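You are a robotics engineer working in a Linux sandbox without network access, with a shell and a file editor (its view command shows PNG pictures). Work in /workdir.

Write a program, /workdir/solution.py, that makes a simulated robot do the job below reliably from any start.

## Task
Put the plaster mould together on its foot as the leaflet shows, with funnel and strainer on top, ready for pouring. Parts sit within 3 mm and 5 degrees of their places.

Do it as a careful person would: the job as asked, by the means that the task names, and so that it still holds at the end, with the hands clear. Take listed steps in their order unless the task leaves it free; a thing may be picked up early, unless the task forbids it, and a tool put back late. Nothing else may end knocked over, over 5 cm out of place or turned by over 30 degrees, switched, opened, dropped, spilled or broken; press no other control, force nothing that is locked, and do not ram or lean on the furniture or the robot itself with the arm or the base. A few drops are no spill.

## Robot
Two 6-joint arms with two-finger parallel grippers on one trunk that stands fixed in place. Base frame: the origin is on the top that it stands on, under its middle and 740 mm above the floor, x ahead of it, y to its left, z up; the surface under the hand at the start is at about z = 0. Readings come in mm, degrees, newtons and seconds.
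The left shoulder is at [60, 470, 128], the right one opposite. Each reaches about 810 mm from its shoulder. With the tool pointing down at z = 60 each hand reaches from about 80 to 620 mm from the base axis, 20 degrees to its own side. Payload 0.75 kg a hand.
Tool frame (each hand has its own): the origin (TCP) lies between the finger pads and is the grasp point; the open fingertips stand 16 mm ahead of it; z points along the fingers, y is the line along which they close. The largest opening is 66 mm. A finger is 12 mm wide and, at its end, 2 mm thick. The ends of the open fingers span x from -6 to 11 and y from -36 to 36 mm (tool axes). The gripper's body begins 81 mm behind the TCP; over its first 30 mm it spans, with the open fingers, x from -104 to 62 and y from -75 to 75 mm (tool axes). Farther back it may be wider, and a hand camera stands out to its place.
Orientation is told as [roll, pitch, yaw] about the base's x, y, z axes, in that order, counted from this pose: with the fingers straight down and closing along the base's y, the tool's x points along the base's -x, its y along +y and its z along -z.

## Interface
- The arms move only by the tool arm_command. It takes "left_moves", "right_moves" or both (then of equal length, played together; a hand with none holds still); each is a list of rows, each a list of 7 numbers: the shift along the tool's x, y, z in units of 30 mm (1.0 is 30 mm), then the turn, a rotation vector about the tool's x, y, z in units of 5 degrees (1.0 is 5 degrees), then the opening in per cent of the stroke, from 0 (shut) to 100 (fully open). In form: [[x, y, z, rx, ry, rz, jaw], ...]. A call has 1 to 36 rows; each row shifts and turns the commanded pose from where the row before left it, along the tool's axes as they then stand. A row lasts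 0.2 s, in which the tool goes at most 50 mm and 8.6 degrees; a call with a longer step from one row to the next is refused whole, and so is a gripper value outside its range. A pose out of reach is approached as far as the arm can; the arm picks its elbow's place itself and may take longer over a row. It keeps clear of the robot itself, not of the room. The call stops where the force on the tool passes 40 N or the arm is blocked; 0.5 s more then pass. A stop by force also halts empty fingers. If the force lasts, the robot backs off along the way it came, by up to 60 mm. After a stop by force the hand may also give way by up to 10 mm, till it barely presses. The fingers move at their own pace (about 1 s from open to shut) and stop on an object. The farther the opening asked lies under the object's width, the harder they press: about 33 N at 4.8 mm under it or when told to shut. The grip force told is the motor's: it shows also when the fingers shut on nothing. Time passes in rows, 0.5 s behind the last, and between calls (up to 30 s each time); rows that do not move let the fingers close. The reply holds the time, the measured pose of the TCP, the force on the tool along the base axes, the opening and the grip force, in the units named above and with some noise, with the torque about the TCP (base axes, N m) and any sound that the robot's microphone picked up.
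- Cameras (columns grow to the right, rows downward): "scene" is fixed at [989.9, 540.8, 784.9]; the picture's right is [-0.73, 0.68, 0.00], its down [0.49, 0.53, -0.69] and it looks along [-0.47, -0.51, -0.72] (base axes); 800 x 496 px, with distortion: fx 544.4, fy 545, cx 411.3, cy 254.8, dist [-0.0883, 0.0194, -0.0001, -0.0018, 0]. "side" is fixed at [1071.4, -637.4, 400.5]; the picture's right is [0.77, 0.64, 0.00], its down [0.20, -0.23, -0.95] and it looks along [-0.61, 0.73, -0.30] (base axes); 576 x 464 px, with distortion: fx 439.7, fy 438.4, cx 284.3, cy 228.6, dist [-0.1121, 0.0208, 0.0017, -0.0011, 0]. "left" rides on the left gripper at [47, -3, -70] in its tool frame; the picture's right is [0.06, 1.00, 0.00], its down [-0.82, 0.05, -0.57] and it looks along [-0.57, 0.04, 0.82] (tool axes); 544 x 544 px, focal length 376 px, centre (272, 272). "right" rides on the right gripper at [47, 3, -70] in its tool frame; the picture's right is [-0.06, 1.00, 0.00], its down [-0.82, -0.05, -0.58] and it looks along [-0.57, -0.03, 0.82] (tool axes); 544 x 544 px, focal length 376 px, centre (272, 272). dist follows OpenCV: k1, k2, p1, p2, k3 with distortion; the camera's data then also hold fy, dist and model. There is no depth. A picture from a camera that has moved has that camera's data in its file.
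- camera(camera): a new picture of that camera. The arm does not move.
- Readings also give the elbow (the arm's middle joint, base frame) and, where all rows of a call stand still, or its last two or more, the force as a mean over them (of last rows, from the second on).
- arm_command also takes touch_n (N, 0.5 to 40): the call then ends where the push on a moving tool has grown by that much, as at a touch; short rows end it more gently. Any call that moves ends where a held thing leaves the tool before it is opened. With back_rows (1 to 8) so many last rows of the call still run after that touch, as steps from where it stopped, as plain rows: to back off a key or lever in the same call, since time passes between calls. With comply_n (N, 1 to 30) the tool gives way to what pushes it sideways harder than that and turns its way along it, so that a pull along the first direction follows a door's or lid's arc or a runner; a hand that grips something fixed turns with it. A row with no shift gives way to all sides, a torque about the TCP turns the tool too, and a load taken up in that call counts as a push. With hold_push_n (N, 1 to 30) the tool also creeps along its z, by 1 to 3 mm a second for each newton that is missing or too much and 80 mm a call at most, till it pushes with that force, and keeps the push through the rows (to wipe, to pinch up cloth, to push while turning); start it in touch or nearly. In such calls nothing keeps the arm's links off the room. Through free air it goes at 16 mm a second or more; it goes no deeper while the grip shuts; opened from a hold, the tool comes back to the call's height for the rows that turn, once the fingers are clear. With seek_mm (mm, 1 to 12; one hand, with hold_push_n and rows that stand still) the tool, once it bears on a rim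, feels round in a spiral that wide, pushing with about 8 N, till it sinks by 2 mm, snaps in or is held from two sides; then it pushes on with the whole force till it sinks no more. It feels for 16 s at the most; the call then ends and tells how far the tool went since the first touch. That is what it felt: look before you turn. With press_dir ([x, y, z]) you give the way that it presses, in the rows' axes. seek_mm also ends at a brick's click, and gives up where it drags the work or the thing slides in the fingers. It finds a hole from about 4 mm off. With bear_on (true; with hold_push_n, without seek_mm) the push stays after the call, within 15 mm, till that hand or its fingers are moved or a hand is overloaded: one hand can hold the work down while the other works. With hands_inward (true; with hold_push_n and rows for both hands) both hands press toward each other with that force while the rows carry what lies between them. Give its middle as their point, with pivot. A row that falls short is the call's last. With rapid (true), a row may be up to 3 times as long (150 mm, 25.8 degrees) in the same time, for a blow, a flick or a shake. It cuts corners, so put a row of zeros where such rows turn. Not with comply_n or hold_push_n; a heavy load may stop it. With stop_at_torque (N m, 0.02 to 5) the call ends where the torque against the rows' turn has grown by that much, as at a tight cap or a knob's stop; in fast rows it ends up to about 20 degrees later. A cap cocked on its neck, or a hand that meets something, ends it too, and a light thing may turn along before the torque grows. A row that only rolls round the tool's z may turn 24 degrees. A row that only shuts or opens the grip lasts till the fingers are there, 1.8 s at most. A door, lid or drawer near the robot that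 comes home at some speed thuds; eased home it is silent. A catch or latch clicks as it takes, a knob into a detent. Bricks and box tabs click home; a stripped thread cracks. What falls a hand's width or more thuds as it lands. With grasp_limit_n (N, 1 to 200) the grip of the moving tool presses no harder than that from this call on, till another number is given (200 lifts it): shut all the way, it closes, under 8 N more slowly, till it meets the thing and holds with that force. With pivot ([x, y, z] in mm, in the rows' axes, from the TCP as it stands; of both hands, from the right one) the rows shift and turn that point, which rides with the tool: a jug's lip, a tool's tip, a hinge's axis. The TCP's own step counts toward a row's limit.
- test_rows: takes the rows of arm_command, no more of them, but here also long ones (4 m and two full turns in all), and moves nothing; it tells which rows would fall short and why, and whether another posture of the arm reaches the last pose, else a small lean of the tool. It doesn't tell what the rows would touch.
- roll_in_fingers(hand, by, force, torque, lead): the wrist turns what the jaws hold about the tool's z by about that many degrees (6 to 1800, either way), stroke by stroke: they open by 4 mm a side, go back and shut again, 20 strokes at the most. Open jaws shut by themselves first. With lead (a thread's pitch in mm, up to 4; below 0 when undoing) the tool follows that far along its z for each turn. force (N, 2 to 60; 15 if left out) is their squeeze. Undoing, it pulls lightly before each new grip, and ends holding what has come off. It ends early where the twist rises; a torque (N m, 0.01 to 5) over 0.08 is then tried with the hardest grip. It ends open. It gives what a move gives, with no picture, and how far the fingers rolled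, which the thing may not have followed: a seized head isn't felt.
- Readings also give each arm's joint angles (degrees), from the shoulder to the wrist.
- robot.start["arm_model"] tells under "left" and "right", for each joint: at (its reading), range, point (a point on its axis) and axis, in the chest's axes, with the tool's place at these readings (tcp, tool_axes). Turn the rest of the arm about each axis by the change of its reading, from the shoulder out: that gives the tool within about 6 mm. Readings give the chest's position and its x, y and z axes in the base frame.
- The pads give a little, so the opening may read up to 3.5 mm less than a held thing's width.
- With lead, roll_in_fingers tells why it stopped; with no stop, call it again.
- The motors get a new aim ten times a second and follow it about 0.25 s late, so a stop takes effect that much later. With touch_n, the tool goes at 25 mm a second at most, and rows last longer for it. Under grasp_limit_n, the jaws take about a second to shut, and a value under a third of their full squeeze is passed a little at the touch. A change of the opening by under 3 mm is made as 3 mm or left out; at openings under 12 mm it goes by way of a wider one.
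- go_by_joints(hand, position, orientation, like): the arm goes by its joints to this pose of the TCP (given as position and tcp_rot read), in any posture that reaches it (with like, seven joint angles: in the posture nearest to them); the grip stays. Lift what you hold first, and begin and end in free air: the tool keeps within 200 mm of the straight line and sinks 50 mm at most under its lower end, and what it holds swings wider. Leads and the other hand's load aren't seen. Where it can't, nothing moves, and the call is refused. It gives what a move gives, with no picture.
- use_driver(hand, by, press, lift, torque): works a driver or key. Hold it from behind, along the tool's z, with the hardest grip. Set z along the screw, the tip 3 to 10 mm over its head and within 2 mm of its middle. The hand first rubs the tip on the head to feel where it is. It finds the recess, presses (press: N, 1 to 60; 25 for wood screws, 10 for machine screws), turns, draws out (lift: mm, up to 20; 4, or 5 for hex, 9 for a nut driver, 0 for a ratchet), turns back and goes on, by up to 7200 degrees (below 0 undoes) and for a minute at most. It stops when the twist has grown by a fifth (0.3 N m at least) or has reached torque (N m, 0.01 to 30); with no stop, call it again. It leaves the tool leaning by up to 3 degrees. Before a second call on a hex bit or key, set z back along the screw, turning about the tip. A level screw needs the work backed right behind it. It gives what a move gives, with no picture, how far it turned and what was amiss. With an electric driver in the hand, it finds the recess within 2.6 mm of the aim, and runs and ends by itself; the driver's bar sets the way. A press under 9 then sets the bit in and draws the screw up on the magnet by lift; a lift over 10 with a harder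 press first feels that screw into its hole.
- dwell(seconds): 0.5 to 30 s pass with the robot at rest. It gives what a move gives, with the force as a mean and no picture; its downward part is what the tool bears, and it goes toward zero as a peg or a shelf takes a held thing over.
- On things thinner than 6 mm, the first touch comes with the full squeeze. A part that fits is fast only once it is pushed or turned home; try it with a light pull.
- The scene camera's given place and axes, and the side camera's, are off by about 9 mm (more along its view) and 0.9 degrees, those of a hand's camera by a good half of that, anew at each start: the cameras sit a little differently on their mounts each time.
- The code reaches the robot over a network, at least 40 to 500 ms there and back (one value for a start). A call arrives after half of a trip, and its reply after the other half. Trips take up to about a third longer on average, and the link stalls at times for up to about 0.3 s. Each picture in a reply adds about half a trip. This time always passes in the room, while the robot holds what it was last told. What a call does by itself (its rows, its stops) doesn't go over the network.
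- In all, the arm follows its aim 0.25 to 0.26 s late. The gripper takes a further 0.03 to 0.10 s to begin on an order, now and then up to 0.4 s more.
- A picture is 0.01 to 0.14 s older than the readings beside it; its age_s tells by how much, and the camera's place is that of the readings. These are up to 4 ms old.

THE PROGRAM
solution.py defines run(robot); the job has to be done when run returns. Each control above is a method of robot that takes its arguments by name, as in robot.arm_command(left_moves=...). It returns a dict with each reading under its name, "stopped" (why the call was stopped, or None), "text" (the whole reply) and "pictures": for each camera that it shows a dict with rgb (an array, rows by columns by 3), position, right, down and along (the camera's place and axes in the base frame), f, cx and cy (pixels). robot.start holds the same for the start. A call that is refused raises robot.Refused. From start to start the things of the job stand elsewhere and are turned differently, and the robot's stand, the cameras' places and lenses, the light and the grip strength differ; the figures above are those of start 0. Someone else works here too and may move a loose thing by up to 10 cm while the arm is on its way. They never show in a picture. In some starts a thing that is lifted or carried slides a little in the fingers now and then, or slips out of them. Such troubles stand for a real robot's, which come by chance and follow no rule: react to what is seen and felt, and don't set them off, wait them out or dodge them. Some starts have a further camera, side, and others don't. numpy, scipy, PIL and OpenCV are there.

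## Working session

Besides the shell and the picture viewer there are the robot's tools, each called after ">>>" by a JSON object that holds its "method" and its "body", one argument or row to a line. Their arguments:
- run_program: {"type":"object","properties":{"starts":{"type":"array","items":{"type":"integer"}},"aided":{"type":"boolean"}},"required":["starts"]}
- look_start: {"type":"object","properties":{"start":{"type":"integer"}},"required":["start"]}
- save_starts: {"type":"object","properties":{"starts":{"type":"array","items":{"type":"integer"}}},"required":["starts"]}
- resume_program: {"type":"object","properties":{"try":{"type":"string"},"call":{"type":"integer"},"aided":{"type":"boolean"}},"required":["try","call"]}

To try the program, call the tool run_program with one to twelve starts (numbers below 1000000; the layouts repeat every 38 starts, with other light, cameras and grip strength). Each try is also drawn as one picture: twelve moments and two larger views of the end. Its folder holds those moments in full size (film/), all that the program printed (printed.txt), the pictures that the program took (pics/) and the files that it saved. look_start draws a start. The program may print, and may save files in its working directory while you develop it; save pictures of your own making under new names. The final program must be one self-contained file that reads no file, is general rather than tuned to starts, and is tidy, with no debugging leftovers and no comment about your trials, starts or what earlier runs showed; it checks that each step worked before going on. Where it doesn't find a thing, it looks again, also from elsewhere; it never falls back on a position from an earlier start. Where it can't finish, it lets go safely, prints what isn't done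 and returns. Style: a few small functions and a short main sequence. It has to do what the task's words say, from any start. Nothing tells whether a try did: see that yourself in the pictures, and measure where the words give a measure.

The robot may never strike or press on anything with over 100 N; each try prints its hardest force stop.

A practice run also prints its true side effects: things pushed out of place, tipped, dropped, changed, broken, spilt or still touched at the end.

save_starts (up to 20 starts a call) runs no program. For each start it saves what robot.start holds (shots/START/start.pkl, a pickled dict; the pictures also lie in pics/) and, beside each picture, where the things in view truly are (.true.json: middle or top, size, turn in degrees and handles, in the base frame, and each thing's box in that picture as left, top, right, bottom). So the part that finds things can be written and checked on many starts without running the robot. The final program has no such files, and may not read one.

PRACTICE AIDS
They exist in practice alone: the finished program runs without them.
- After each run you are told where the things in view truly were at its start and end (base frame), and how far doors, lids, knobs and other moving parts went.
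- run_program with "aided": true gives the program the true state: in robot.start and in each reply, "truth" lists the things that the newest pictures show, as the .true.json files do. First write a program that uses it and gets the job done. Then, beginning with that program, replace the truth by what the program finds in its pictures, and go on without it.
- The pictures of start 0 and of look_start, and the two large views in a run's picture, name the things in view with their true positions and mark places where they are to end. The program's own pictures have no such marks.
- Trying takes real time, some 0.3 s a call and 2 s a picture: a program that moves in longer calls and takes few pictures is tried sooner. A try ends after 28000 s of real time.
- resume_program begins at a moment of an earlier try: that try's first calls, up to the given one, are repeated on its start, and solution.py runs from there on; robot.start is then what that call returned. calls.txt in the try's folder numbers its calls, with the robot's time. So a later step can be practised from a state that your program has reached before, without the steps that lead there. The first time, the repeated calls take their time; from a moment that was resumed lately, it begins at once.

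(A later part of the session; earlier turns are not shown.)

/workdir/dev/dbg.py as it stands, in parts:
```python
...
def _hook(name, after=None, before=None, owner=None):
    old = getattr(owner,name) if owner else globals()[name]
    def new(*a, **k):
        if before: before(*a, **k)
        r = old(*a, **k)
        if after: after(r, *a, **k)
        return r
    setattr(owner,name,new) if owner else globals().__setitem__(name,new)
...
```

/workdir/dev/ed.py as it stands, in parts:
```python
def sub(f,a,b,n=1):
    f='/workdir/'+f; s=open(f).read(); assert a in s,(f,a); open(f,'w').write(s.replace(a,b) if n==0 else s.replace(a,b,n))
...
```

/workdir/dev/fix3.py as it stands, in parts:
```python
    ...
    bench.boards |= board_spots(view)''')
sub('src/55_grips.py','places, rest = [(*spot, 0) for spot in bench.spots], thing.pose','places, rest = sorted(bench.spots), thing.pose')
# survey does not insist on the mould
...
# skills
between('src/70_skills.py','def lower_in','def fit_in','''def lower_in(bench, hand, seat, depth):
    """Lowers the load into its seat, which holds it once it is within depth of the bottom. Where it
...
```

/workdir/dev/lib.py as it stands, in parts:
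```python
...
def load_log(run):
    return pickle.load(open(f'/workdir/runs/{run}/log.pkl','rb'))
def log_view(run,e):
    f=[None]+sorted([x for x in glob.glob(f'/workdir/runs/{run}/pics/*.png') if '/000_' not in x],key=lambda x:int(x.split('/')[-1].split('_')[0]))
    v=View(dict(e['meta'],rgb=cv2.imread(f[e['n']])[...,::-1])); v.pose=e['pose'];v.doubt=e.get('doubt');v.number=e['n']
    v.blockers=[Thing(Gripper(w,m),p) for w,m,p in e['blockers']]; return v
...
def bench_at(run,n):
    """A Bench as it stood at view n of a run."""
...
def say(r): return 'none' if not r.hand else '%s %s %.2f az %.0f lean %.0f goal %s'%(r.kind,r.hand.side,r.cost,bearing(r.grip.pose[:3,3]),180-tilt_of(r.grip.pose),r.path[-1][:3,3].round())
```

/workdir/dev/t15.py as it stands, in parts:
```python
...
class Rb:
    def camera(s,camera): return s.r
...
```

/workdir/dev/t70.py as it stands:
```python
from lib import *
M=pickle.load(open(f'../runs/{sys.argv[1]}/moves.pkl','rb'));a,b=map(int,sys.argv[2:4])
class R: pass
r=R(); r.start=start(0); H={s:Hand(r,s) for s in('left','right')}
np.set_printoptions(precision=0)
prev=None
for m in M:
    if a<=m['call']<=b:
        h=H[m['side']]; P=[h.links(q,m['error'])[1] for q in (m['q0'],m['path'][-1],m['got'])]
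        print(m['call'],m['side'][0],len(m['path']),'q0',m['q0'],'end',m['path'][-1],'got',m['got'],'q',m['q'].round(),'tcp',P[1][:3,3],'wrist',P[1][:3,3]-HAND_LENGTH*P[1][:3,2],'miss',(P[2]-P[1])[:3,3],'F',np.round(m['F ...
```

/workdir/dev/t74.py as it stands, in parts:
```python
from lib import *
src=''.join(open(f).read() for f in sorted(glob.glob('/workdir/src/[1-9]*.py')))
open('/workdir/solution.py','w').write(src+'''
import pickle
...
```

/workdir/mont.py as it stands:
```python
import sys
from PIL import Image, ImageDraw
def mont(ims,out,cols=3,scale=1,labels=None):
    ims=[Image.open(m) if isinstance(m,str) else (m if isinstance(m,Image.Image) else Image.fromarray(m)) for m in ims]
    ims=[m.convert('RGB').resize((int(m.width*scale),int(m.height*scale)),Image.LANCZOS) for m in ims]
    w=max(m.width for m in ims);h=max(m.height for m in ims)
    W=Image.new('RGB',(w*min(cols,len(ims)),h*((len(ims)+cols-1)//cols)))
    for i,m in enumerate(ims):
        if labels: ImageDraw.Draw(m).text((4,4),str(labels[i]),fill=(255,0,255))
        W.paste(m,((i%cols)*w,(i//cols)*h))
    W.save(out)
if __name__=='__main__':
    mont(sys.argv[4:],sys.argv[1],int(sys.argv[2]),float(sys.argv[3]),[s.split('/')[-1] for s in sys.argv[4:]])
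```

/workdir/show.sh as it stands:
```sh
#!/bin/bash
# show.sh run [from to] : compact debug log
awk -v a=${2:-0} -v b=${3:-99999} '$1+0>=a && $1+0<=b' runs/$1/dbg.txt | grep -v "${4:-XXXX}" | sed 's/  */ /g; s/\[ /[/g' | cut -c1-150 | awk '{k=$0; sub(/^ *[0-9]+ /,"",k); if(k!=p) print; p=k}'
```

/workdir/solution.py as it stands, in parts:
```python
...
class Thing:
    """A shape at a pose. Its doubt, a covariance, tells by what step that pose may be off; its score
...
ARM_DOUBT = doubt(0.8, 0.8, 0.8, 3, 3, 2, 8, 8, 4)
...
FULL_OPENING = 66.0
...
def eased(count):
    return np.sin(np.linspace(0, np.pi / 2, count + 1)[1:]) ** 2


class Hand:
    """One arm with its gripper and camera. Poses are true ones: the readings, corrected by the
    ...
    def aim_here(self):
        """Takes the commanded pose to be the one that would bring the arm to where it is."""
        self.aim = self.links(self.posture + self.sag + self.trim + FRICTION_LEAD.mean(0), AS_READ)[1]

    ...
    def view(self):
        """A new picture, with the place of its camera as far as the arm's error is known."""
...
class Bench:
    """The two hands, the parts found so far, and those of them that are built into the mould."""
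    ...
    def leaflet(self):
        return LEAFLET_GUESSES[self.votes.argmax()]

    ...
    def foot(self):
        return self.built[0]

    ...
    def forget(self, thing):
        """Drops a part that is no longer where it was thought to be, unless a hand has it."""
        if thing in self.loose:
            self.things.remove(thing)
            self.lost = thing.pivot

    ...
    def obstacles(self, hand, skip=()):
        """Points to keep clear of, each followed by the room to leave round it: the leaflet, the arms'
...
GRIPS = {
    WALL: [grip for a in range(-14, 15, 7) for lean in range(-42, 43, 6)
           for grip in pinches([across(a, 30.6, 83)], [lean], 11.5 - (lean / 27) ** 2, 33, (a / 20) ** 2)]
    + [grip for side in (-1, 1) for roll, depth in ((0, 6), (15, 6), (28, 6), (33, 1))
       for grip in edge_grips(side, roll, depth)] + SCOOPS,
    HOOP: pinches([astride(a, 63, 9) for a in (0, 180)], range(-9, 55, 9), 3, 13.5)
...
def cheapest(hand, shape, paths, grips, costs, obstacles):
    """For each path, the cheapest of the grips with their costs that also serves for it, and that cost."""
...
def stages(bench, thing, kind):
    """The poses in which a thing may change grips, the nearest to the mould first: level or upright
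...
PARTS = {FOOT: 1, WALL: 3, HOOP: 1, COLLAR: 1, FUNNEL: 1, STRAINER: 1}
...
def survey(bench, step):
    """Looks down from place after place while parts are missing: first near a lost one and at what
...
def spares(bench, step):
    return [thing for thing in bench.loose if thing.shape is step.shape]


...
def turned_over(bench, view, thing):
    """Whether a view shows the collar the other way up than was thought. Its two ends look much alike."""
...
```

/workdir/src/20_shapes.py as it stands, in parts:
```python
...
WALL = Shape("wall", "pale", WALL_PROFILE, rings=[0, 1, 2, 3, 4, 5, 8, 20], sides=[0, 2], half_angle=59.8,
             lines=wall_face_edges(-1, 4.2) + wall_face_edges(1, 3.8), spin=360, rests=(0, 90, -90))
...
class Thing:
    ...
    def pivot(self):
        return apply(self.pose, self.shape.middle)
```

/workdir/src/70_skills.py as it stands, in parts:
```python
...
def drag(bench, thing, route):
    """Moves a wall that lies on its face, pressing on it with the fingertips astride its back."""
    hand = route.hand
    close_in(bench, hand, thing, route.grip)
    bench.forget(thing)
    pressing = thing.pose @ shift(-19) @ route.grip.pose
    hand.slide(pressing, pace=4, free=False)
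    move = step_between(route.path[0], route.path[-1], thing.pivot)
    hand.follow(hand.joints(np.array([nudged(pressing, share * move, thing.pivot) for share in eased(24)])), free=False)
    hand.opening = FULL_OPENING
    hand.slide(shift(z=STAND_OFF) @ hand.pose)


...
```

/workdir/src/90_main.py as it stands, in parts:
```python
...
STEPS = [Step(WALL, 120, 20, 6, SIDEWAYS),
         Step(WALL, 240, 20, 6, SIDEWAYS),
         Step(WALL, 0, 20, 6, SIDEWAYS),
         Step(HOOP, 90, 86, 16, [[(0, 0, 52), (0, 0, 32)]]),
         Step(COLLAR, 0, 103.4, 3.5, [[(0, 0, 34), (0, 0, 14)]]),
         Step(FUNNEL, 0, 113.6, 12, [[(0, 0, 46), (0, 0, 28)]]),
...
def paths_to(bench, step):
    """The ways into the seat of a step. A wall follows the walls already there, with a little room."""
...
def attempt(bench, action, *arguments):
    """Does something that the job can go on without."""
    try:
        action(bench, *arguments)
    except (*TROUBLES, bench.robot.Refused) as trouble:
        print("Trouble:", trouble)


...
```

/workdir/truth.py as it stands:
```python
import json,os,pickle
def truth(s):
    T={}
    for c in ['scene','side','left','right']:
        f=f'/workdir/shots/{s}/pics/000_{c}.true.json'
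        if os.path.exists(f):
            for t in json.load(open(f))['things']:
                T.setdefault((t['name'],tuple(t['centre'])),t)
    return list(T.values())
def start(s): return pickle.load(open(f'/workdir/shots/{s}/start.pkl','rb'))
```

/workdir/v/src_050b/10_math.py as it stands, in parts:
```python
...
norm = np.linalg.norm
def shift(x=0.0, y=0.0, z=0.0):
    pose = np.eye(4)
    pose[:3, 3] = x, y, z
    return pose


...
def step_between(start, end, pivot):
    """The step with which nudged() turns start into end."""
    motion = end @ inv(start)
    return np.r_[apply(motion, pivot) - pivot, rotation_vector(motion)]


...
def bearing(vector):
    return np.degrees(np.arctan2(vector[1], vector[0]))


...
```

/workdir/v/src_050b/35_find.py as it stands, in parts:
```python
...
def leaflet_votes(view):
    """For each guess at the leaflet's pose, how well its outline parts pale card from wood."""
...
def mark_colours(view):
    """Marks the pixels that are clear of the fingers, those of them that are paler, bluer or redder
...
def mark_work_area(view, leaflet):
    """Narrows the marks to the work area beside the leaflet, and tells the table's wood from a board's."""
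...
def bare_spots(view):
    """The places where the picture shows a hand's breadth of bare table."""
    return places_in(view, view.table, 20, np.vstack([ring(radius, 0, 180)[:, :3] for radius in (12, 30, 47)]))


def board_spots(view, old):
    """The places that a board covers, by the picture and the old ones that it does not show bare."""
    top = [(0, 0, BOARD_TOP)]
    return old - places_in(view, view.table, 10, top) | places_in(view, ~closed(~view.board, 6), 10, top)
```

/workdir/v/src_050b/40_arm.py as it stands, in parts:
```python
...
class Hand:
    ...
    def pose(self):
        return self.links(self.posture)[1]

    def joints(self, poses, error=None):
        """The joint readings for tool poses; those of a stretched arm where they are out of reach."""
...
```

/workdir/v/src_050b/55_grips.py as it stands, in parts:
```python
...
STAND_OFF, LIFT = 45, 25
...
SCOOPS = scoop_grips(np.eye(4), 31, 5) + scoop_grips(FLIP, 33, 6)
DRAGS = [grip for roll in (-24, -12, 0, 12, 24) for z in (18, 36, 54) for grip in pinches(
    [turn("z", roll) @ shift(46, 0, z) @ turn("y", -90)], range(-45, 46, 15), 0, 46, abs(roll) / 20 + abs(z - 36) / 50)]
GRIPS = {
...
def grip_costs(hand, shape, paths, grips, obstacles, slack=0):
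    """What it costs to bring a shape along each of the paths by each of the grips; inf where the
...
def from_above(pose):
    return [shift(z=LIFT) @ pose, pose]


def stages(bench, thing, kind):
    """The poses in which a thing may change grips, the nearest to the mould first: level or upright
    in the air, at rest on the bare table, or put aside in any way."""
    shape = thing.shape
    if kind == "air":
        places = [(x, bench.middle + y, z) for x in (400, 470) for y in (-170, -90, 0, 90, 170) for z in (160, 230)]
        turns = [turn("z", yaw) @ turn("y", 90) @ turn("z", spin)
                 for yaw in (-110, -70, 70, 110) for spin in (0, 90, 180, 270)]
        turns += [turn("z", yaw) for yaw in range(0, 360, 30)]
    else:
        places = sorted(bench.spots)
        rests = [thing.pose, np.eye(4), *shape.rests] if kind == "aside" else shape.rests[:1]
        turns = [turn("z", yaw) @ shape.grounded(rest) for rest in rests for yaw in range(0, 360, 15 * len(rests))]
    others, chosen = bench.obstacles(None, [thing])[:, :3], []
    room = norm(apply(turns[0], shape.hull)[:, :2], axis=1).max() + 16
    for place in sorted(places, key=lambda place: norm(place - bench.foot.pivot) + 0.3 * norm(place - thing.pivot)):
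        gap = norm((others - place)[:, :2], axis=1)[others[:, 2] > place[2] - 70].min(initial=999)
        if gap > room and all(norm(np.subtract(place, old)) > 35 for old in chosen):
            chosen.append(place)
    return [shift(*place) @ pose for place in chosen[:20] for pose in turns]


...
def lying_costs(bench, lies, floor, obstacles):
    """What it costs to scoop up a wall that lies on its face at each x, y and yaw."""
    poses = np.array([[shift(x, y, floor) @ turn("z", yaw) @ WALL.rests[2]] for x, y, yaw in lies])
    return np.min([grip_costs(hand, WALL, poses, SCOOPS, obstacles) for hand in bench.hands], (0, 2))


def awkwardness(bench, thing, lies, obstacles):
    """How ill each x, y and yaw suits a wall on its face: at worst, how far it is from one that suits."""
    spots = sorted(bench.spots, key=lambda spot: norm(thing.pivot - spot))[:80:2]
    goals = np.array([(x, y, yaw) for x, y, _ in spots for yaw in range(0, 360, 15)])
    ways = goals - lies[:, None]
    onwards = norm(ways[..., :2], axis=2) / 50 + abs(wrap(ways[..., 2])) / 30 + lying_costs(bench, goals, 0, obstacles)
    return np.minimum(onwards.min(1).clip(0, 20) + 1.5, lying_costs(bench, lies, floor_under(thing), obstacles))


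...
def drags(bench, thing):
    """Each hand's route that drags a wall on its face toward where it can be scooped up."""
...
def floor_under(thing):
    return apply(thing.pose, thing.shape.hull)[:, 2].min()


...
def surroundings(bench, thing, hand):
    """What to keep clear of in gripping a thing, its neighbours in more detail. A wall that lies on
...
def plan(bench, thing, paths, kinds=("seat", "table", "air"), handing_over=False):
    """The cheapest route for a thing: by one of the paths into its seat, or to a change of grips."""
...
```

```bash
cd /workdir/dev; cat > t86.py <<'EOF'
from lib import *
import re
run='052_start2'
def full_bench(run,n):
    b=bench_at(run,n+1); L=load_log(run)
    nums=[int(x) for x in re.findall(r'survey (\d+) ',open(f'../runs/{run}/dbg.txt').read())]
    b.spots=set(); b.boards=set()
    for e in L:
        if e['n'] in nums and e['n']<=n:
            v=log_view(run,e); mark_colours(v); b.votes=0.9*b.votes+leaflet_votes(v); mark_work_area(v,b.leaflet)
            b.spots|=bare_spots(v); b.boards=board_spots(v,b.boards)
    return b
if __name__=='__main__':
  for n in (57,69,77):
    b=full_bench(run,n); w=[t for t in b.loose if t.shape is WALL][0]
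    print(n,w.pivot,bearing(w.pose[:3,2]),floor_under(w),w.pose[2,:3])
    if n==69:
        for x in range(660,339,-20): print('%4d'%x,''.join('W' if norm(w.pivot[:2]-(x,y))<12 else 'B' if (x,y,0) in b.boards else '.' if (x,y,0) in b.spots else ' ' for y in range(0,-561,-10)))
    for h in b.hands:
        obs=surroundings(b,w,h)
        print(h.side,'lift',grip_costs(h,WALL,[from_above(w.pose)],SCOOPS,obs),'plain',grip_costs(h,WALL,[[w.pose]],SCOOPS,obs),'no obs',grip_costs(h,WALL,[[w.pose]],SCOOPS,obs[:3]))
    obs=surroundings(b,w,b.hands[0]); yaw=bearing(-w.pose[:3,2])
    print('lying',lying_costs(b,[(*w.pivot[:2],yaw+d) for d in range(-60,61,10)],floor_under(w),obs))
    h=b.hands[1]; print(np.array([h.joints(np.array([w.pose@g.pose,w.pose@g.pose@shift(z=-STAND_OFF),shift(z=LIFT)@w.pose@g.pose])) for g in SCOOPS]).round())
    r=plan(b,w,paths_to(b,STEPS[2])); print(say(r))
EOF
python t86.py; cd ..; python mont.py v/m1.png 3 0.6 runs/052_start21/d009_sight.jpg runs/052_start2/d060_sight.jpg runs/052_start2/d069_survey.jpg
```

```text
57 [ 548.92 -426.33   24.98] -74.0185843064803 3.8368824745193857 [ 1.   -0.01  0.01]
left lift [[inf inf inf inf]] plain [[inf inf inf inf]] no obs [[inf inf inf inf]]
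right lift [[0.55 0.7   inf  inf]] plain [[0.55 0.7   inf  inf]] no obs [[0.55 0.7  0.37 0.41]]
lying [0.25 0.25 0.25 0.25 0.25 0.25 0.62  inf  inf  inf  inf  inf  inf]
[[[ -13.   54.   58.   45.  103.  143.]
  [ -17.   57.   46.   45.  111.  147.]
  [ -13.   52.   57.   46.  105.  145.]]

 [[ -13.   55.   55.   46.  104.  -36.]
  [ -16.   59.   42.   46.  112.  -31.]
  [ -13.   53.   54.   46.  106.  -33.]]

 [[  30.   43.   80.  -62.   85.   34.]
  [  35.   43.   76.  -59.   90.   32.]
  [  30.   41.   79.  -61.   87.   31.]]

 [[  30.   42.   82.  -62.   84. -145.]
  [  35.   42.   78.  -59.   90. -147.]
  [  30.   40.   81.  -61.   86. -148.]]]
table right 9.58 az 4 lean 31 goal [ 414. -115.    0.]
69 [ 586.82 -426.98   24.  ] -97.14193249514248 2.497050005167149 [ 1.   -0.03  0.02]
 660 . . . . . .                                 . . . . . . .
 640 . . . . . .   BBBBBBBBBBBBBBBBBBBBBBBBB       . . . . .  
 620 . . . . . .   BBBBBBBBBBBBBBBBBBBBBBBB          . . . .  
 600 . . . . . .   BBBBBBBBBBBBBBBBBBBBBBBB          . . . .  
 580   . . . . .   BBBBBBBBBBBBBBBBBBBBBBBB    WW             
 560       . . .   BBBBBBBBBBBBBBBBBBBBBBBB                   
 540         .     BBBBBBB  BBBBBBBBBBBBBBBB             .    
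 520         .     BBBBBBB   BBBBBBBBBBBBBBB             .    
 500         .     BBBBBBB   BBBBBBBBBBBBBBB           . .    
 480           .   BBBBB    BBBBBBBBBBBBBBB      . . . . .    
 460           .   BBBBBBBBBBBBBBBBBBBBBBBB      . . . . .    
 440           .   BBBBBBBBBBBBBBBBBBBBBBBB      . . . . .    
 420         . .   BBBBBBBBBBBBBBBBBBBBBBBB      . . . . .    
 400       . . .   BBBBBBBBBBBBBBBBBBBBBBBB      . . . . .    
 380   . BB. . .   BBBBBBBBBBBBBBBBBBBBBBBBB     . . . . .    
 360 . . . . . .   BBBBBBBBBBBBBBBBBBBBBBBB      . . . . .    
 340 . . . . . .   BBBBBBBBBBBBBBBBBBBBBBBB      . . . . .    
left lift [[inf inf inf inf]] plain [[inf inf inf inf]] no obs [[inf inf inf inf]]
right lift [[0.34 0.27  inf  inf]] plain [[0.34 0.27  inf  inf]] no obs [[0.34 0.27  inf  inf]]
lying [0.32 0.32 0.32 0.32 0.32 0.32 0.32 0.39  inf  inf  inf  inf  inf]
[[[ -15.   46.   74.   55.   82.  147.]
  [ -19.   44.   71.   52.   87.  149.]
  [ -15.   43.   74.   54.   83.  150.]]

 [[ -15.   47.   72.   54.   82.  -32.]
  [ -19.   46.   69.   52.   88.  -30.]
  [ -15.   44.   71.   54.   84.  -29.]]

 [[  25.   70.   27.  -58.  114.   23.]
  [  28.   68.   27.  -57.  117.   23.]
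  [  25.   68.   27.  -58.  115.   21.]]

 [[  26.   70.   27.  -57.  114. -157.]
  [  29.   68.   27.  -57.  118. -157.]
  [  26.   68.   27.  -58.  115. -159.]]]
table right 9.20 az -4 lean 31 goal [ 414. -115.    0.]
77 [ 610.56 -446.99   23.84] -136.62002598593722 2.175975182314901 [ 1.   -0.04  0.  ]
left lift [[inf inf inf inf]] plain [[inf inf inf inf]] no obs [[inf inf inf inf]]
right lift [[0.5 0.4 inf inf]] plain [[0.5 0.4 inf inf]] no obs [[0.5 0.4 inf inf]]
lying [0.74 0.61  inf 0.34 0.34 0.34 0.34 0.34 0.34 0.34 0.34  inf  inf]
[[[ -13.   30.  105.   84.   46.  141.]
  [ -17.   25.  110.   80.   50.  142.]
  [ -13.   27.  105.   81.   47.  146.]]

 [[ -13.   31.  104.   83.   47.  -38.]
  [ -18.   25.  108.   79.   50.  -37.]
  [ -13.   28.  103.   80.   47.  -33.]]

 [[  15.   70.   27.  -41.  134.   47.]
  [  16.   68.   27.  -40.  136.   48.]
  [  15.   68.   27.  -42.  135.   46.]]

 [[  15.   70.   27.  -40.  134. -132.]
  [  17.   68.   27.  -40.  136. -132.]
  [  15.   68.   27.  -41.  136. -134.]]]
table right 9.34 az -4 lean 31 goal [ 414. -115.    0.]
```

View /workdir/v/m1.png

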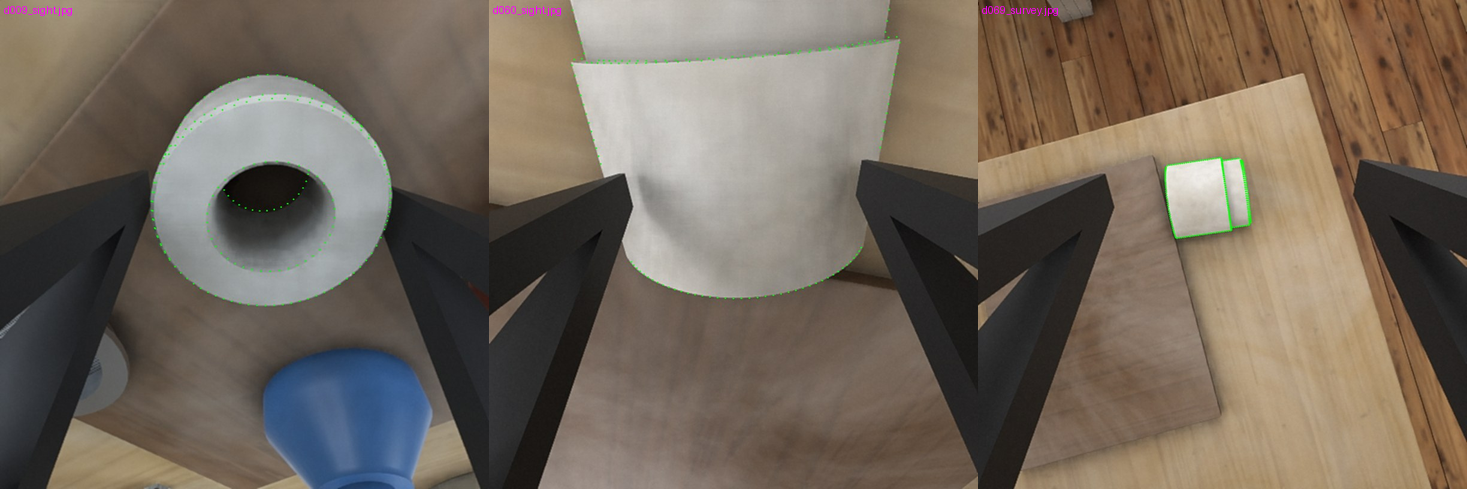

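```bash
cd /workdir/dev; cat > t87.py <<'EOF'
from t86 import *
for n in (57,69,77):
    b=full_bench(run,n); w=[t for t in b.loose if t.shape is WALL][0]; h=b.hands[1]
    print(n,[ (x.load) for x in b.hands],[t.shape.name for t in b.built],w.pose[:3,3],b.leaflet[:2,3])
    G=GRIPS[WALL]; c=grip_costs(h,WALL,[from_above(w.pose)],G,surroundings(b,w,h))[0]; print(np.flatnonzero(np.isfinite(c)),len(G))
    for kind in ('table','air'):
        P=[from_above(p) for p in stages(b,w,kind)]
        ch,tot=cheapest(h,WALL,P,G,c,b.obstacles(None,[w])); print(kind,len(P),np.isfinite(tot).sum())
    g=SCOOPS[0]; T=w.pose@g.pose
    for g in SCOOPS[:2]:
        T=w.pose@g.pose; print('tips-floor',T[2]@(3.6,0,16,1)-5*abs(T[2,0])-35*abs(T[2,1])-floor_under(w))
EOF
python t87.py; diff <(cat ../src/[1-9]*.py dbg.py drop3.py) ../runs/052_start2/solution.py && echo same; grep -c "" ../runs/052_start2/dbg.txt; grep "PLAN none" ../runs/052_start2/dbg.txt | head -3
```

```text
57 [None, None] ['foot', 'wall', 'wall'] [ 537.   -383.2    -5.03] [264.  42.]
[326 327] 330
table 480 24
air 392 45
tips-floor 1.5195832997105638
tips-floor 1.519583299710571
69 [None, None] ['foot', 'wall', 'wall'] [ 593.2  -382.94   -6.39] [264.  42.]
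[326 327] 330
table 480 24
air 392 45
tips-floor 2.084739712887278
tips-floor 2.084739712887278
77 [None, None] ['foot', 'wall', 'wall'] [ 644.01 -416.99   -5.91] [264.  42.]
[326 327] 330
table 480 24
air 392 45
tips-floor 1.7500608090346566
tips-floor 1.7500608090346637
same
681
```

```bash
cd /workdir/dev; cat > harness.py <<'EOF'
"""python harness.py RUN VIEW [extra.py...] : a practice solution.py that starts from the bench as it stood after that view."""
import t86
from t86 import *
import base64,zlib
t86.run=run=sys.argv[1]; n=int(sys.argv[2]); b=full_bench(run,n-1)
state=dict(things=[(t.shape.name,t.pose.tolist(),t in b.built,STEPS.index(t.step) if t.step else None) for t in b.built+[t for t in b.things if t not in b.built]],spots=[tuple(map(int,s)) for s in b.spots],boards=[tuple(map(int,s)) for s in b.boards],
  leaflet=int(b.votes.argmax()),hands=[(h.error.tolist(),h.mount.tolist()) for h in b.hands])
src=''.join(open(f).read() for f in sorted(glob.glob('/workdir/src/[1-9]*.py'))+['dbg.py'])
open('/workdir/solution.py','w').write(src+'\nSTATE=%r\n'%state+'''
def _restore(r,b,robot):
    S={s.name:s for s in PARTS}
    for name,pose,built,step in STATE['things']:
        t=Thing(S[name],np.array(pose)); b.things.append(t)
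        if built: b.built.append(t); t.step=None if step is None else STEPS[step]
    b.spots,b.boards,b.middle=set(STATE['spots']),set(STATE['boards']),b.foot.pose[1,3]; b.votes[STATE['leaflet']]+=300
    for h,(e,m) in zip(b.hands,STATE['hands']): h.error,h.mount,h.doubt=np.array(e),np.array(m),0.2*ARM_DOUBT; h.aim_here()
_hook('__init__',_restore,owner=Bench)
_hinit=Hand.__init__
def _hand(self,robot,side):
    robot.start.setdefault('pictures',{})
    if side not in robot.start['pictures']: robot.start['pictures'][side]=robot._r.camera(camera=side)['pictures'][side]
    _hinit(self,robot,side)
Hand.__init__=_hand
'''+''.join(open(f).read() for f in sys.argv[3:]))
EOF
cat > x1.py <<'EOF'
def _run(robot):
    b=Bench(robot); b.setbacks=1; w=spares(b,STEPS[2])[0]; b.forget(w); survey(b,STEPS[2]); w=spares(b,STEPS[2])[0]; h=b.hands[1]
    obs=surroundings(b,w,h); print(w.pivot,floor_under(w),len(b.boards))
    print(grip_costs(h,WALL,[from_above(w.pose)],SCOOPS,obs))
    r=plan(b,w,paths_to(b,STEPS[2])); print(r.kind,r.cost)
EOF
python harness.py 052_start2 58 x1.py; sed -n '175,194p' ../runs/052_start2/calls.txt | tr '\n' ';'
```

```text
175 472.0 s arm_command;176 474.2 s arm_command;177 476.4 s arm_command;178 478.4 s arm_command;179 480.6 s arm_command;180 482.8 s arm_command;181 490.6 s arm_command;182 491.8 s arm_command;183 491.8 s camera;184 514.5 s arm_command;185 514.6 s camera;186 516.2 s arm_command;187 517.5 s arm_command;188 517.5 s camera;189 519.4 s arm_command;190 519.5 s camera;191 522.2 s arm_command;192 524.7 s arm_command;193 526.9 s arm_command;194 528.9 s arm_command;
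```

>>> {"method": "resume_program", "body": {
  "try": "052_start2",
  "call": 183,
  "aided": true
}}

```text
start 2: the program ran to its end; ended at 494 s after 3 calls; force stops 0; side effects: none; picture: runs/053_start2/film.png
truly, at the start (base frame, mm): mould foot middle [470.0, 40.0, 15.0], turned 90.0 degrees; mould wall middle [563.0, -345.0, 55.0], turned 55.0 degrees; mould wall middle [497.0, -199.0, 55.0], turned -170.0 degrees; mould wall middle [394.0, -297.0, 55.0], turned 50.0 degrees; mould hoop middle [590.0, 295.0, 19.0], turned 100.0 degrees; pouring collar middle [510.0, 400.0, 25.0], turned 90.0 degrees; slip funnel middle [460.0, 275.0, 42.0], turned 180.0 degrees; slip strainer middle [330.0, 422.0, 19.0], turned 100.0 degrees; mould fittings board middle [495.0, 330.0, 5.0], turned 90.0 degrees; mould leaflet middle [160.0, 51.0, 133.0], turned 91.0 degrees; mould wall board middle [495.0, -250.0, 5.0], turned 90.0 degrees
truly, at the end (base frame, mm): mould foot middle [471.0, 39.0, 15.0], turned 90.0 degrees; mould wall middle [545.0, -423.0, 20.0], turned 16.0 degrees; mould wall middle [455.0, 63.0, 65.0], turned 58.0 degrees; mould wall middle [457.0, 13.0, 65.0], turned 178.0 degrees; mould hoop middle [590.0, 295.0, 19.0], turned 100.0 degrees; pouring collar middle [379.0, -37.0, 15.0], turned 0.0 degrees; slip funnel middle [460.0, 275.0, 42.0], turned 180.0 degrees; slip strainer middle [330.0, 422.0, 19.0], turned 100.0 degrees; mould wall board middle [495.0, -250.0, 5.0], turned 90.0 degrees; mould fittings board middle [495.0, 330.0, 5.0], turned 90.0 degrees
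[ 549.1 -426.7   25. ] 3.5736243271073516 1399
[[0.5 0.6 inf inf]]
table 9.618892700147237
```

```bash
cd /workdir; python - <<'EOF'
import sys; sys.path.insert(0,'dev')
from ed import *
sub('src/55_grips.py','''    return [shift(*place) @ pose for place in chosen[:20] for pose in turns]''','''    farther = chosen[20::4] if bench.setbacks else []
    return [shift(*place) @ pose for place in chosen[:20] + farther for pose in turns]''')
sub('src/55_grips.py','''    """How ill each x, y and yaw suits a wall on its face: at worst, how far it is from one that suits."""''','''    """How ill each x, y and yaw suits a wall on its face: at worst, how far it is from one that suits.
    Places toward the table's edge suit less."""''')
sub('src/55_grips.py','''    return np.minimum(onwards.min(1).clip(0, 20) + 1.5, lying_costs(bench, lies, floor_under(thing), obstacles))''','''    costs = np.minimum(onwards.min(1).clip(0, 20) + 1.5, lying_costs(bench, lies, floor_under(thing), obstacles))
    return costs + np.maximum(0, abs(lies[:, :2] - bench.foot.pivot[:2]) - (100, 400)).sum(1) / 60''')
EOF
cd dev; cat > x2.py <<'EOF'
def _run(robot):
    global DRAGS
    b=Bench(robot); b.setbacks=2; base=list(DRAGS)
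    for k in range(8):
        opening=(66,62)[k%2]; DRAGS=[g._replace(opening=opening) for g in base]
        survey(b,STEPS[2]); w=spares(b,STEPS[2])[0]; p0=w.pose
        r=min(drags(b,w),key=cost_of); want=step_between(r.path[0],r.path[-1],w.pivot); piv=w.pivot; msg=''
        try: drag(b,w,r)
        except Trouble as t: msg=str(t); attempt(b,back_off,r.hand)
        survey(b,STEPS[2]); w=spares(b,STEPS[2])[0]
        print(opening,'at',piv[:2],'axis %.0f'%bearing(p0[:3,2]),'want',want[[0,1,5]],'got',step_between(p0,w.pose,piv)[[0,1,5]],msg)
EOF
python harness.py 052_start2 58 x2.py
```

```text
(no output)
```

>>> {"method": "resume_program", "body": {
  "try": "052_start2",
  "call": 183
}}

```text
start 2: the program ran to its end; ended at 891 s after 106 calls; force stops 0; side effects: none; picture: runs/054_start2/film.png
truly, at the start (base frame, mm): mould foot middle [470.0, 40.0, 15.0], turned 90.0 degrees; mould wall middle [563.0, -345.0, 55.0], turned 55.0 degrees; mould wall middle [497.0, -199.0, 55.0], turned -170.0 degrees; mould wall middle [394.0, -297.0, 55.0], turned 50.0 degrees; mould hoop middle [590.0, 295.0, 19.0], turned 100.0 degrees; pouring collar middle [510.0, 400.0, 25.0], turned 90.0 degrees; slip funnel middle [460.0, 275.0, 42.0], turned 180.0 degrees; slip strainer middle [330.0, 422.0, 19.0], turned 100.0 degrees; mould fittings board middle [495.0, 330.0, 5.0], turned 90.0 degrees; mould leaflet middle [160.0, 51.0, 133.0], turned 91.0 degrees; mould wall board middle [495.0, -250.0, 5.0], turned 90.0 degrees
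truly, at the end (base frame, mm): mould foot middle [471.0, 39.0, 15.0], turned 90.0 degrees; mould wall middle [478.0, -436.0, 20.0], turned 1.0 degrees; mould wall middle [455.0, 63.0, 65.0], turned 58.0 degrees; mould wall middle [457.0, 13.0, 65.0], turned 178.0 degrees; mould hoop middle [590.0, 295.0, 19.0], turned 100.0 degrees; pouring collar middle [379.0, -37.0, 15.0], turned 0.0 degrees; slip funnel middle [460.0, 275.0, 42.0], turned 180.0 degrees; slip strainer middle [330.0, 422.0, 19.0], turned 100.0 degrees; mould wall board middle [495.0, -250.0, 5.0], turned 90.0 degrees; mould fittings board middle [495.0, 330.0, 5.0], turned 90.0 degrees
66 at [ 548.9 -426.3] axis -74 want [-38.5 -11.   -0. ] got [-32.9  -8.5   1.5] 
62 at [ 516.  -434.8] axis -72 want [-38.1 -12.    0. ] got [-4.1 -0.8  0.5] stopped in row 10 (right hand): the held thing left the tool
66 at [ 511.9 -435.6] axis -72 want [-39.6  -5.6 -20. ] got [-31.8  -4.6 -17.7] 
62 at [ 480.  -440.2] axis -90 want [-40.   -0.3  -0. ] got [-4.7 -0.5  0.2] stopped in row 11 (right hand): the held thing left the tool
66 at [ 475.3 -440.8] axis -89 want [-40.   -0.4   0. ] got [-31.6  -1.3   1.1] 
62 at [ 443.7 -442.1] axis -88 want [-70.  -2.   0.] got [-0.9 -0.1 -0.3] stopped in row 8 (right hand): the held thing left the tool
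66 at [ 442.8 -442.2] axis -89 want [40.   0.9  0. ] got [38.5  1.6  0.2] 
62 at [ 481.3 -440.6] axis -88 want [-40.   -1.1  -0. ] got [ 1.  -0.  -0.4] stopped in row 9 (right hand): the held thing left the tool
```

```bash
cd /workdir; python - <<'EOF'
import sys; sys.path.insert(0,'dev')
from ed import *
sub('src/55_grips.py','''range(-45, 46, 15), 0, 46, abs(roll)''','''range(-45, 46, 15), 0, 50, abs(roll)''')
sub('src/70_skills.py','''    """Moves a wall that lies on its face, pressing on it with the fingertips astride its back."""''','''    """Moves a wall that lies on its face, pressing on it with the wide open fingers astride its back."""''')
sub('src/70_skills.py','''eased(24)])), free=False)
    hand.opening = FULL_OPENING
''','''eased(24)])), free=False)
''')
EOF
cd dev; cat > x3.py <<'EOF'
def _sb(r,b,robot): b.setbacks=1
_hook('__init__',_sb,owner=Bench)
EOF
python harness.py 052_start2 58 x3.py
```

```text
(no output)
```

>>> {"method": "resume_program", "body": {
  "try": "052_start2",
  "call": 183,
  "aided": true
}}

```text
start 2: the program ran to its end; ended at 1200 s after 275 calls; force stops 0; side effects: none; picture: runs/055_start2/film.png
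truly, at the start (base frame, mm): mould foot middle [470.0, 40.0, 15.0], turned 90.0 degrees; mould wall middle [563.0, -345.0, 55.0], turned 55.0 degrees; mould wall middle [497.0, -199.0, 55.0], turned -170.0 degrees; mould wall middle [394.0, -297.0, 55.0], turned 50.0 degrees; mould hoop middle [590.0, 295.0, 19.0], turned 100.0 degrees; pouring collar middle [510.0, 400.0, 25.0], turned 90.0 degrees; slip funnel middle [460.0, 275.0, 42.0], turned 180.0 degrees; slip strainer middle [330.0, 422.0, 19.0], turned 100.0 degrees; mould fittings board middle [495.0, 330.0, 5.0], turned 90.0 degrees; mould leaflet middle [160.0, 51.0, 133.0], turned 91.0 degrees; mould wall board middle [495.0, -250.0, 5.0], turned 90.0 degrees
truly, at the end (base frame, mm): mould foot middle [471.0, 39.0, 15.0], turned 90.0 degrees; mould wall middle [500.0, 39.0, 65.0], turned -62.0 degrees; mould wall middle [455.0, 63.0, 65.0], turned 59.0 degrees; mould wall middle [457.0, 13.0, 65.0], turned 178.0 degrees; mould hoop middle [471.0, 39.0, 95.0], turned 90.0 degrees; pouring collar middle [470.0, 39.0, 119.0], turned 55.0 degrees; slip funnel middle [471.0, 39.0, 146.0], turned 28.0 degrees; slip strainer middle [471.0, 66.0, 178.0], turned 88.0 degrees; mould fittings board middle [495.0, 330.0, 5.0], turned 90.0 degrees; mould wall board middle [495.0, -249.0, 5.0], turned 90.0 degrees
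Trouble: the wall is not where it was
Trouble: no grip takes the wall to its place
Trouble: the wall is not where it was
Trouble: the wall is not where it was
Trouble: the collar lies the other way up
The mould is ready for pouring.
```

```bash
cd /workdir; ./show.sh 055_start2 0 900 "mould\|   hoop\|   collar\|   funnel\|   strainer\|   foot\|   at \|jaw left\|locate" | head -70
```

```text
 492 PLAN wall table right cost 9.68 grip az 4 lean 31 goal [414.4 -114.8 0. ] yaw 30.0 tilt 0.0 call None
 514 sight 1 wall 0.90 moved [0.3 -1.3 -2. -0.7 1. 0.1] est-true [5.4 0.5 1.4] yaw 9.5 truetilt 89
 517 sight 2 wall 0.88 moved [-0.1 0.1 -0.2 0.1 -0. 0. ] est-true [5.4 0.7 1.2] yaw 10.4 truetilt 89
 518 sight 3 wall 0.85 moved [-0.1 0.1 -0.2 -0. 0. -0. ] est-true [5.3 0.8 1. ] yaw 8.5 truetilt 89
 521 jaw right 0 -> 39.5
 524 sight 4 wall 0.82 moved [0.1 -2.6 3.2 0.4 -0. -0.8] est-true [5. 1. 0.8] yaw 14.0 truetilt 59
 524 PLAN wall table right cost 4.27 grip az 4 lean 31 goal [414.4 -114.8 0. ] yaw 30.0 tilt 0.0 call 12
 542 sight 5 wall 0.82 moved [-0.3 -1. 0.1 0.1 0. -0.1] est-true [3.5 1.4 2.2] yaw 0.4 truetilt 0
 552 jaw right 44 -> 44.3
 554 PLAN wall seat left cost 2.20 grip az 8 lean 36 goal [468.2 33.4 20. ] yaw -1.1 tilt 0.0 call 23
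 567 sight 6 wall 0.19 moved [0. 0. 0. 0. -0. 0.] est-true [-50.9 -24.4 20.9] yaw 26.0 truetilt 90
 567 TROUBLE the wall is not where it was call 26
 571 jaw right 44 -> 44.2
 574 jaw right 58 -> 58.2
 588 survey 7 right [-0.9 -0.3 0.2 4.2 -1.4 1.1 -0.2 -11.4 0.8] ['foot', 'wall', 'wall', 'strainer', 'funnel', 'hoop', 'collar', 'wall']
 588 wall [455.9 -104.9 51. ] yaw 122.8 tilt 89.7 0.86 est-true [1.4 0.4 0.7] yaw 118.8 truetilt 90
 588 PLAN none wall [455.9 -104.9 51. ] yaw 122.8 tilt 89.7
 588 TROUBLE no grip takes the wall to its place call 33
 604 jaw right 66 -> 66.0
 605 survey 8 right [-0.9 -0.3 0.2 4.2 -1.4 1.1 -0.2 -11.6 0.8] ['foot', 'wall', 'wall', 'strainer', 'funnel', 'hoop', 'collar', 'wall']
 605 wall [455.8 -104.9 52.2] yaw 125.0 tilt 90.1 0.88 est-true [1.1 0.3 1.6] yaw 121.0 truetilt 90
 605 PLAN wall air right cost 11.75 grip az 62 lean 138 goal [400. -56.6 230. ] yaw 160.0 tilt 90.0 call 37
 628 sight 9 wall 0.74 moved [-0.1 -1.6 -1.2 0.6 0.3 -0.5] est-true [1.1 -1.3 0.4] yaw 120.2 truetilt 90
 633 sight 10 wall 0.70 moved [0.1 -0. -0.1 0.1 -0. -0. ] est-true [1.2 -1.3 0.3] yaw 119.7 truetilt 90
 635 sight 11 wall 0.66 moved [0.3 0.2 0. -0.1 -0.1 -0.3] est-true [1.5 -1.1 0.4] yaw 120.5 truetilt 90
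 638 jaw right 0 -> 22.8
 640 sight 12 wall 0.57 moved [-2. 0. 11. 10.3 6.8 -3. ] est-true [-1.8 5.4 11.3] yaw 122.3 truetilt 92
 640 PLAN wall air right cost 3.62 grip az 62 lean 138 goal [400. -56.6 230. ] yaw 160.0 tilt 90.0 call 50
 648 PLAN wall seat left cost 1.86 grip az 7 lean 30 goal [468.2 33.4 20. ] yaw -1.1 tilt 0.0 call 51
 663 sight 13 wall 0.35 moved [0. 0. 0. 0. -0. 0.] est-true [8.7 -2.2 16.1] yaw -82.7 truetilt 95
 663 TROUBLE the wall is not where it was call 54
 667 jaw right 0 -> 20.0
 667 sight 14 wall 0.57 moved [-5.5 0.8 -6.4 -1.8 2.1 2.1] est-true [4.4 0.2 9.4] yaw -80.5 truetilt 95
 667 PLAN wall aside right cost 22.16 grip az 62 lean 138 goal [473.8 -152. 47.3] yaw 161.5 tilt 93.6 call 57
 673 sight 15 wall 0.63 moved [-0.3 -0.5 -0.9 -1. -0.4 0.6] est-true [5.3 -0.5 8.6] yaw -81.5 truetilt 95
 678 jaw right 34 -> 34.1
 681 PLAN wall air right cost 6.05 grip az 55 lean 114 goal [400. -136.6 160. ] yaw 160.0 tilt 90.0 call 63
 694 sight 16 wall 0.25 moved [0. 0. -0. 0. -0. 0.] 
 694 TROUBLE the wall is not where it was call 66
 698 jaw right 66 -> 65.9
 715 survey 17 right [-0.9 -0.2 0.2 4.2 -1.4 1.1 -0.3 -11.4 0.8] ['foot', 'wall', 'wall', 'strainer', 'funnel', 'hoop', 'collar', 'wall']
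 715 wall [392. -122.2 51.9] yaw -28.5 tilt 89.9 0.79 
 715 PLAN wall air right cost 5.70 grip az -57 lean 102 goal [400. 33.4 230. ] yaw 60.0 tilt 0.0 call 72
 745 sight 18 wall 0.77 moved [1.7 -0.5 -0.6 -0.5 -0.8 -0.3] 
 748 sight 19 wall 0.77 moved [-0.4 0.1 0.3 -0.1 0. 0. ] 
 750 sight 20 wall 0.70 moved [0.2 -0.3 -0.5 0. 0. -0. ] 
 753 jaw right 0 -> 20.9
 755 sight 21 wall 0.64 moved [2. 1. 0.2 -1. 2.5 -1.8] 
 755 PLAN wall air right cost 4.27 grip az -57 lean 102 goal [400. 33.4 230. ] yaw 30.0 tilt 0.0 call 84
 781 PLAN wall seat left cost 1.70 grip az 8 lean 36 goal [468.2 33.4 20. ] yaw -1.1 tilt 0.0 call 88
 789 sight 22 wall 0.81 moved [-2.4 0.5 -2.5 -0.3 0.4 -0.4] 
 791 sight 23 wall 0.80 moved [-0. 0.1 -0.4 -0. 0. 0. ] 
 795 sight 24 wall 0.83 moved [-0.1 -0. -0.9 0. 0.1 0. ] 
 800 jaw right 35 -> 34.6
 803 sight 25 wall 0.45 moved [-1.4 -0.5 -0. -0.9 -2.8 0.5] 
 803 PLAN wall seat left cost 0.28 grip az 8 lean 36 goal [468.2 33.4 20. ] yaw -1.1 tilt 0.0 call 100
 810 sight 27 wall 0.81 moved [-1.3 -0.2 1.2 -2.8 -0.5 0.3] 
 815 sight 28 wall 0.80 moved [0. -0.5 -0.3 -0.4 0.3 -0.1] 
 817 sight 29 wall 0.83 moved [0.1 0.3 0.1 -0. 0. 0.1] 
 820 sight 30 wall 0.81 moved [0.2 0. 0.3 0.2 -0.3 0.2] 
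 822 sight 31 wall 0.87 moved [0.1 0.3 -0.2 0.2 -0.2 0.4] 
 827 built wall [0.1 -1. 20. ] yaw -121.0 tilt 0.0 0.83 388 
 827 built wall [-0.2 0.2 20. ] yaw 119.6 tilt 0.1 0.72 395 
 827 built wall [1.5 -0.6 19.9] yaw -0.1 tilt 0.1 0.88 438 
 827 PLAN hoop seat left cost 0.09 grip az 0 lean 9 goal [468.2 33.4 86. ] yaw 90.0 tilt 0.0 call 118
 838 sight 34 hoop 0.87 moved [-1.7 4. 0.7 -1.9 0.1 1. ] 
 840 sight 35 hoop 0.83 moved [-0.1 -0.1 -0.4 -0.1 -0.2 -0.2] 
 844 sight 36 hoop 0.75 moved [-0.5 -0.1 0.1 0.3 -0.1 0. ] 
 848 sight 37 hoop 0.76 moved [0.6 -0. -0.1 0. 0.3 0.5] 
 848 PLAN hoop seat left cost 0.00 grip az 0 lean 9 goal [468.2 33.4 86. ] yaw 90.0 tilt 0.0 call 129
```

```bash
cd /workdir; R=runs/055_start2; ls $R/film | head -20; python mont.py v/m1.png 3 0.6 $R/d005_sight.jpg $R/d006_sight.jpg $R/d007_survey.jpg $R/d012_sight.jpg $R/d013_sight.jpg $R/d016_sight.jpg; cd dev; python t70.py 055_start2 14 23 | cut -c1-200
```

```text
00_492s.png
01_519s.png
02_576s.png
03_618s.png
04_694s.png
05_736s.png
06_820s.png
07_864s.png
08_966s.png
09_1034s.png
10_1152s.png
11_1200s.png
15 r 76 q0 [-14.  49.  52.  47. 110. 152.] end [ 46.  41.  50.  -3.  91. -77.] got [ 46.  41.  50.  -4.  91. -78.] q [ 46.  41.   0.  50.  -4.  91. -78.] tcp [440. -98. 114.] wrist [443. -99. 314.] mi
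17 r 4 q0 [ 46.  41.  50.  -4.  91. -78.] end [ 46.  41.  52.  -3.  89. -77.] got [ 46.  41.  53.  -3.  88. -77.] q [ 46.  41.   0.  53.  -4.  88. -77.] tcp [441. -97. 100.] wrist [443. -98. 300.] mis
18 r 3 q0 [ 46.  41.  53.  -3.  88. -77.] end [ 46.  41.  52.  -3.  89. -77.] got [ 46.  41.  52.  -3.  89. -77.] q [ 46.  41.   0.  52.  -3.  89. -77.] tcp [441. -97. 100.] wrist [443. -98. 300.] mis
19 r 3 q0 [ 46.  41.  52.  -3.  89. -77.] end [ 46.  41.  52.  -3.  89. -77.] got [ 46.  41.  52.  -3.  89. -77.] q [ 46.  41.   0.  52.  -3.  89. -77.] tcp [441. -97. 100.] wrist [443. -98. 300.] mis
20 r 5 q0 [ 46.  41.  52.  -3.  89. -77.] end [ 46.  41.  53.  -3.  87. -77.] got [ 46.  41.  53.  -3.  88. -78.] q [ 46.  41.   0.  53.  -3.  88. -78.] tcp [441. -97.  92.] wrist [443. -98. 292.] mis
21 r 6 q0 [ 46.  41.  53.  -3.  88. -78.] end [ 46.  42.  54.  -3.  87. -77.] got [ 46.  41.  54.  -3.  86. -77.] q [ 46.  41.   0.  54.  -3.  86. -77.] tcp [441. -97.  88.] wrist [443. -98. 288.] mis
23 r 8 q0 [ 46.  41.  54.  -3.  86. -77.] end [ 46.  41.  46.  -3.  94. -77.] got [ 46.  41.  47.  -3.  94. -77.] q [ 46.  41.   0.  46.  -3.  94. -77.] tcp [440. -97. 133.] wrist [442. -98. 333.] mis
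```

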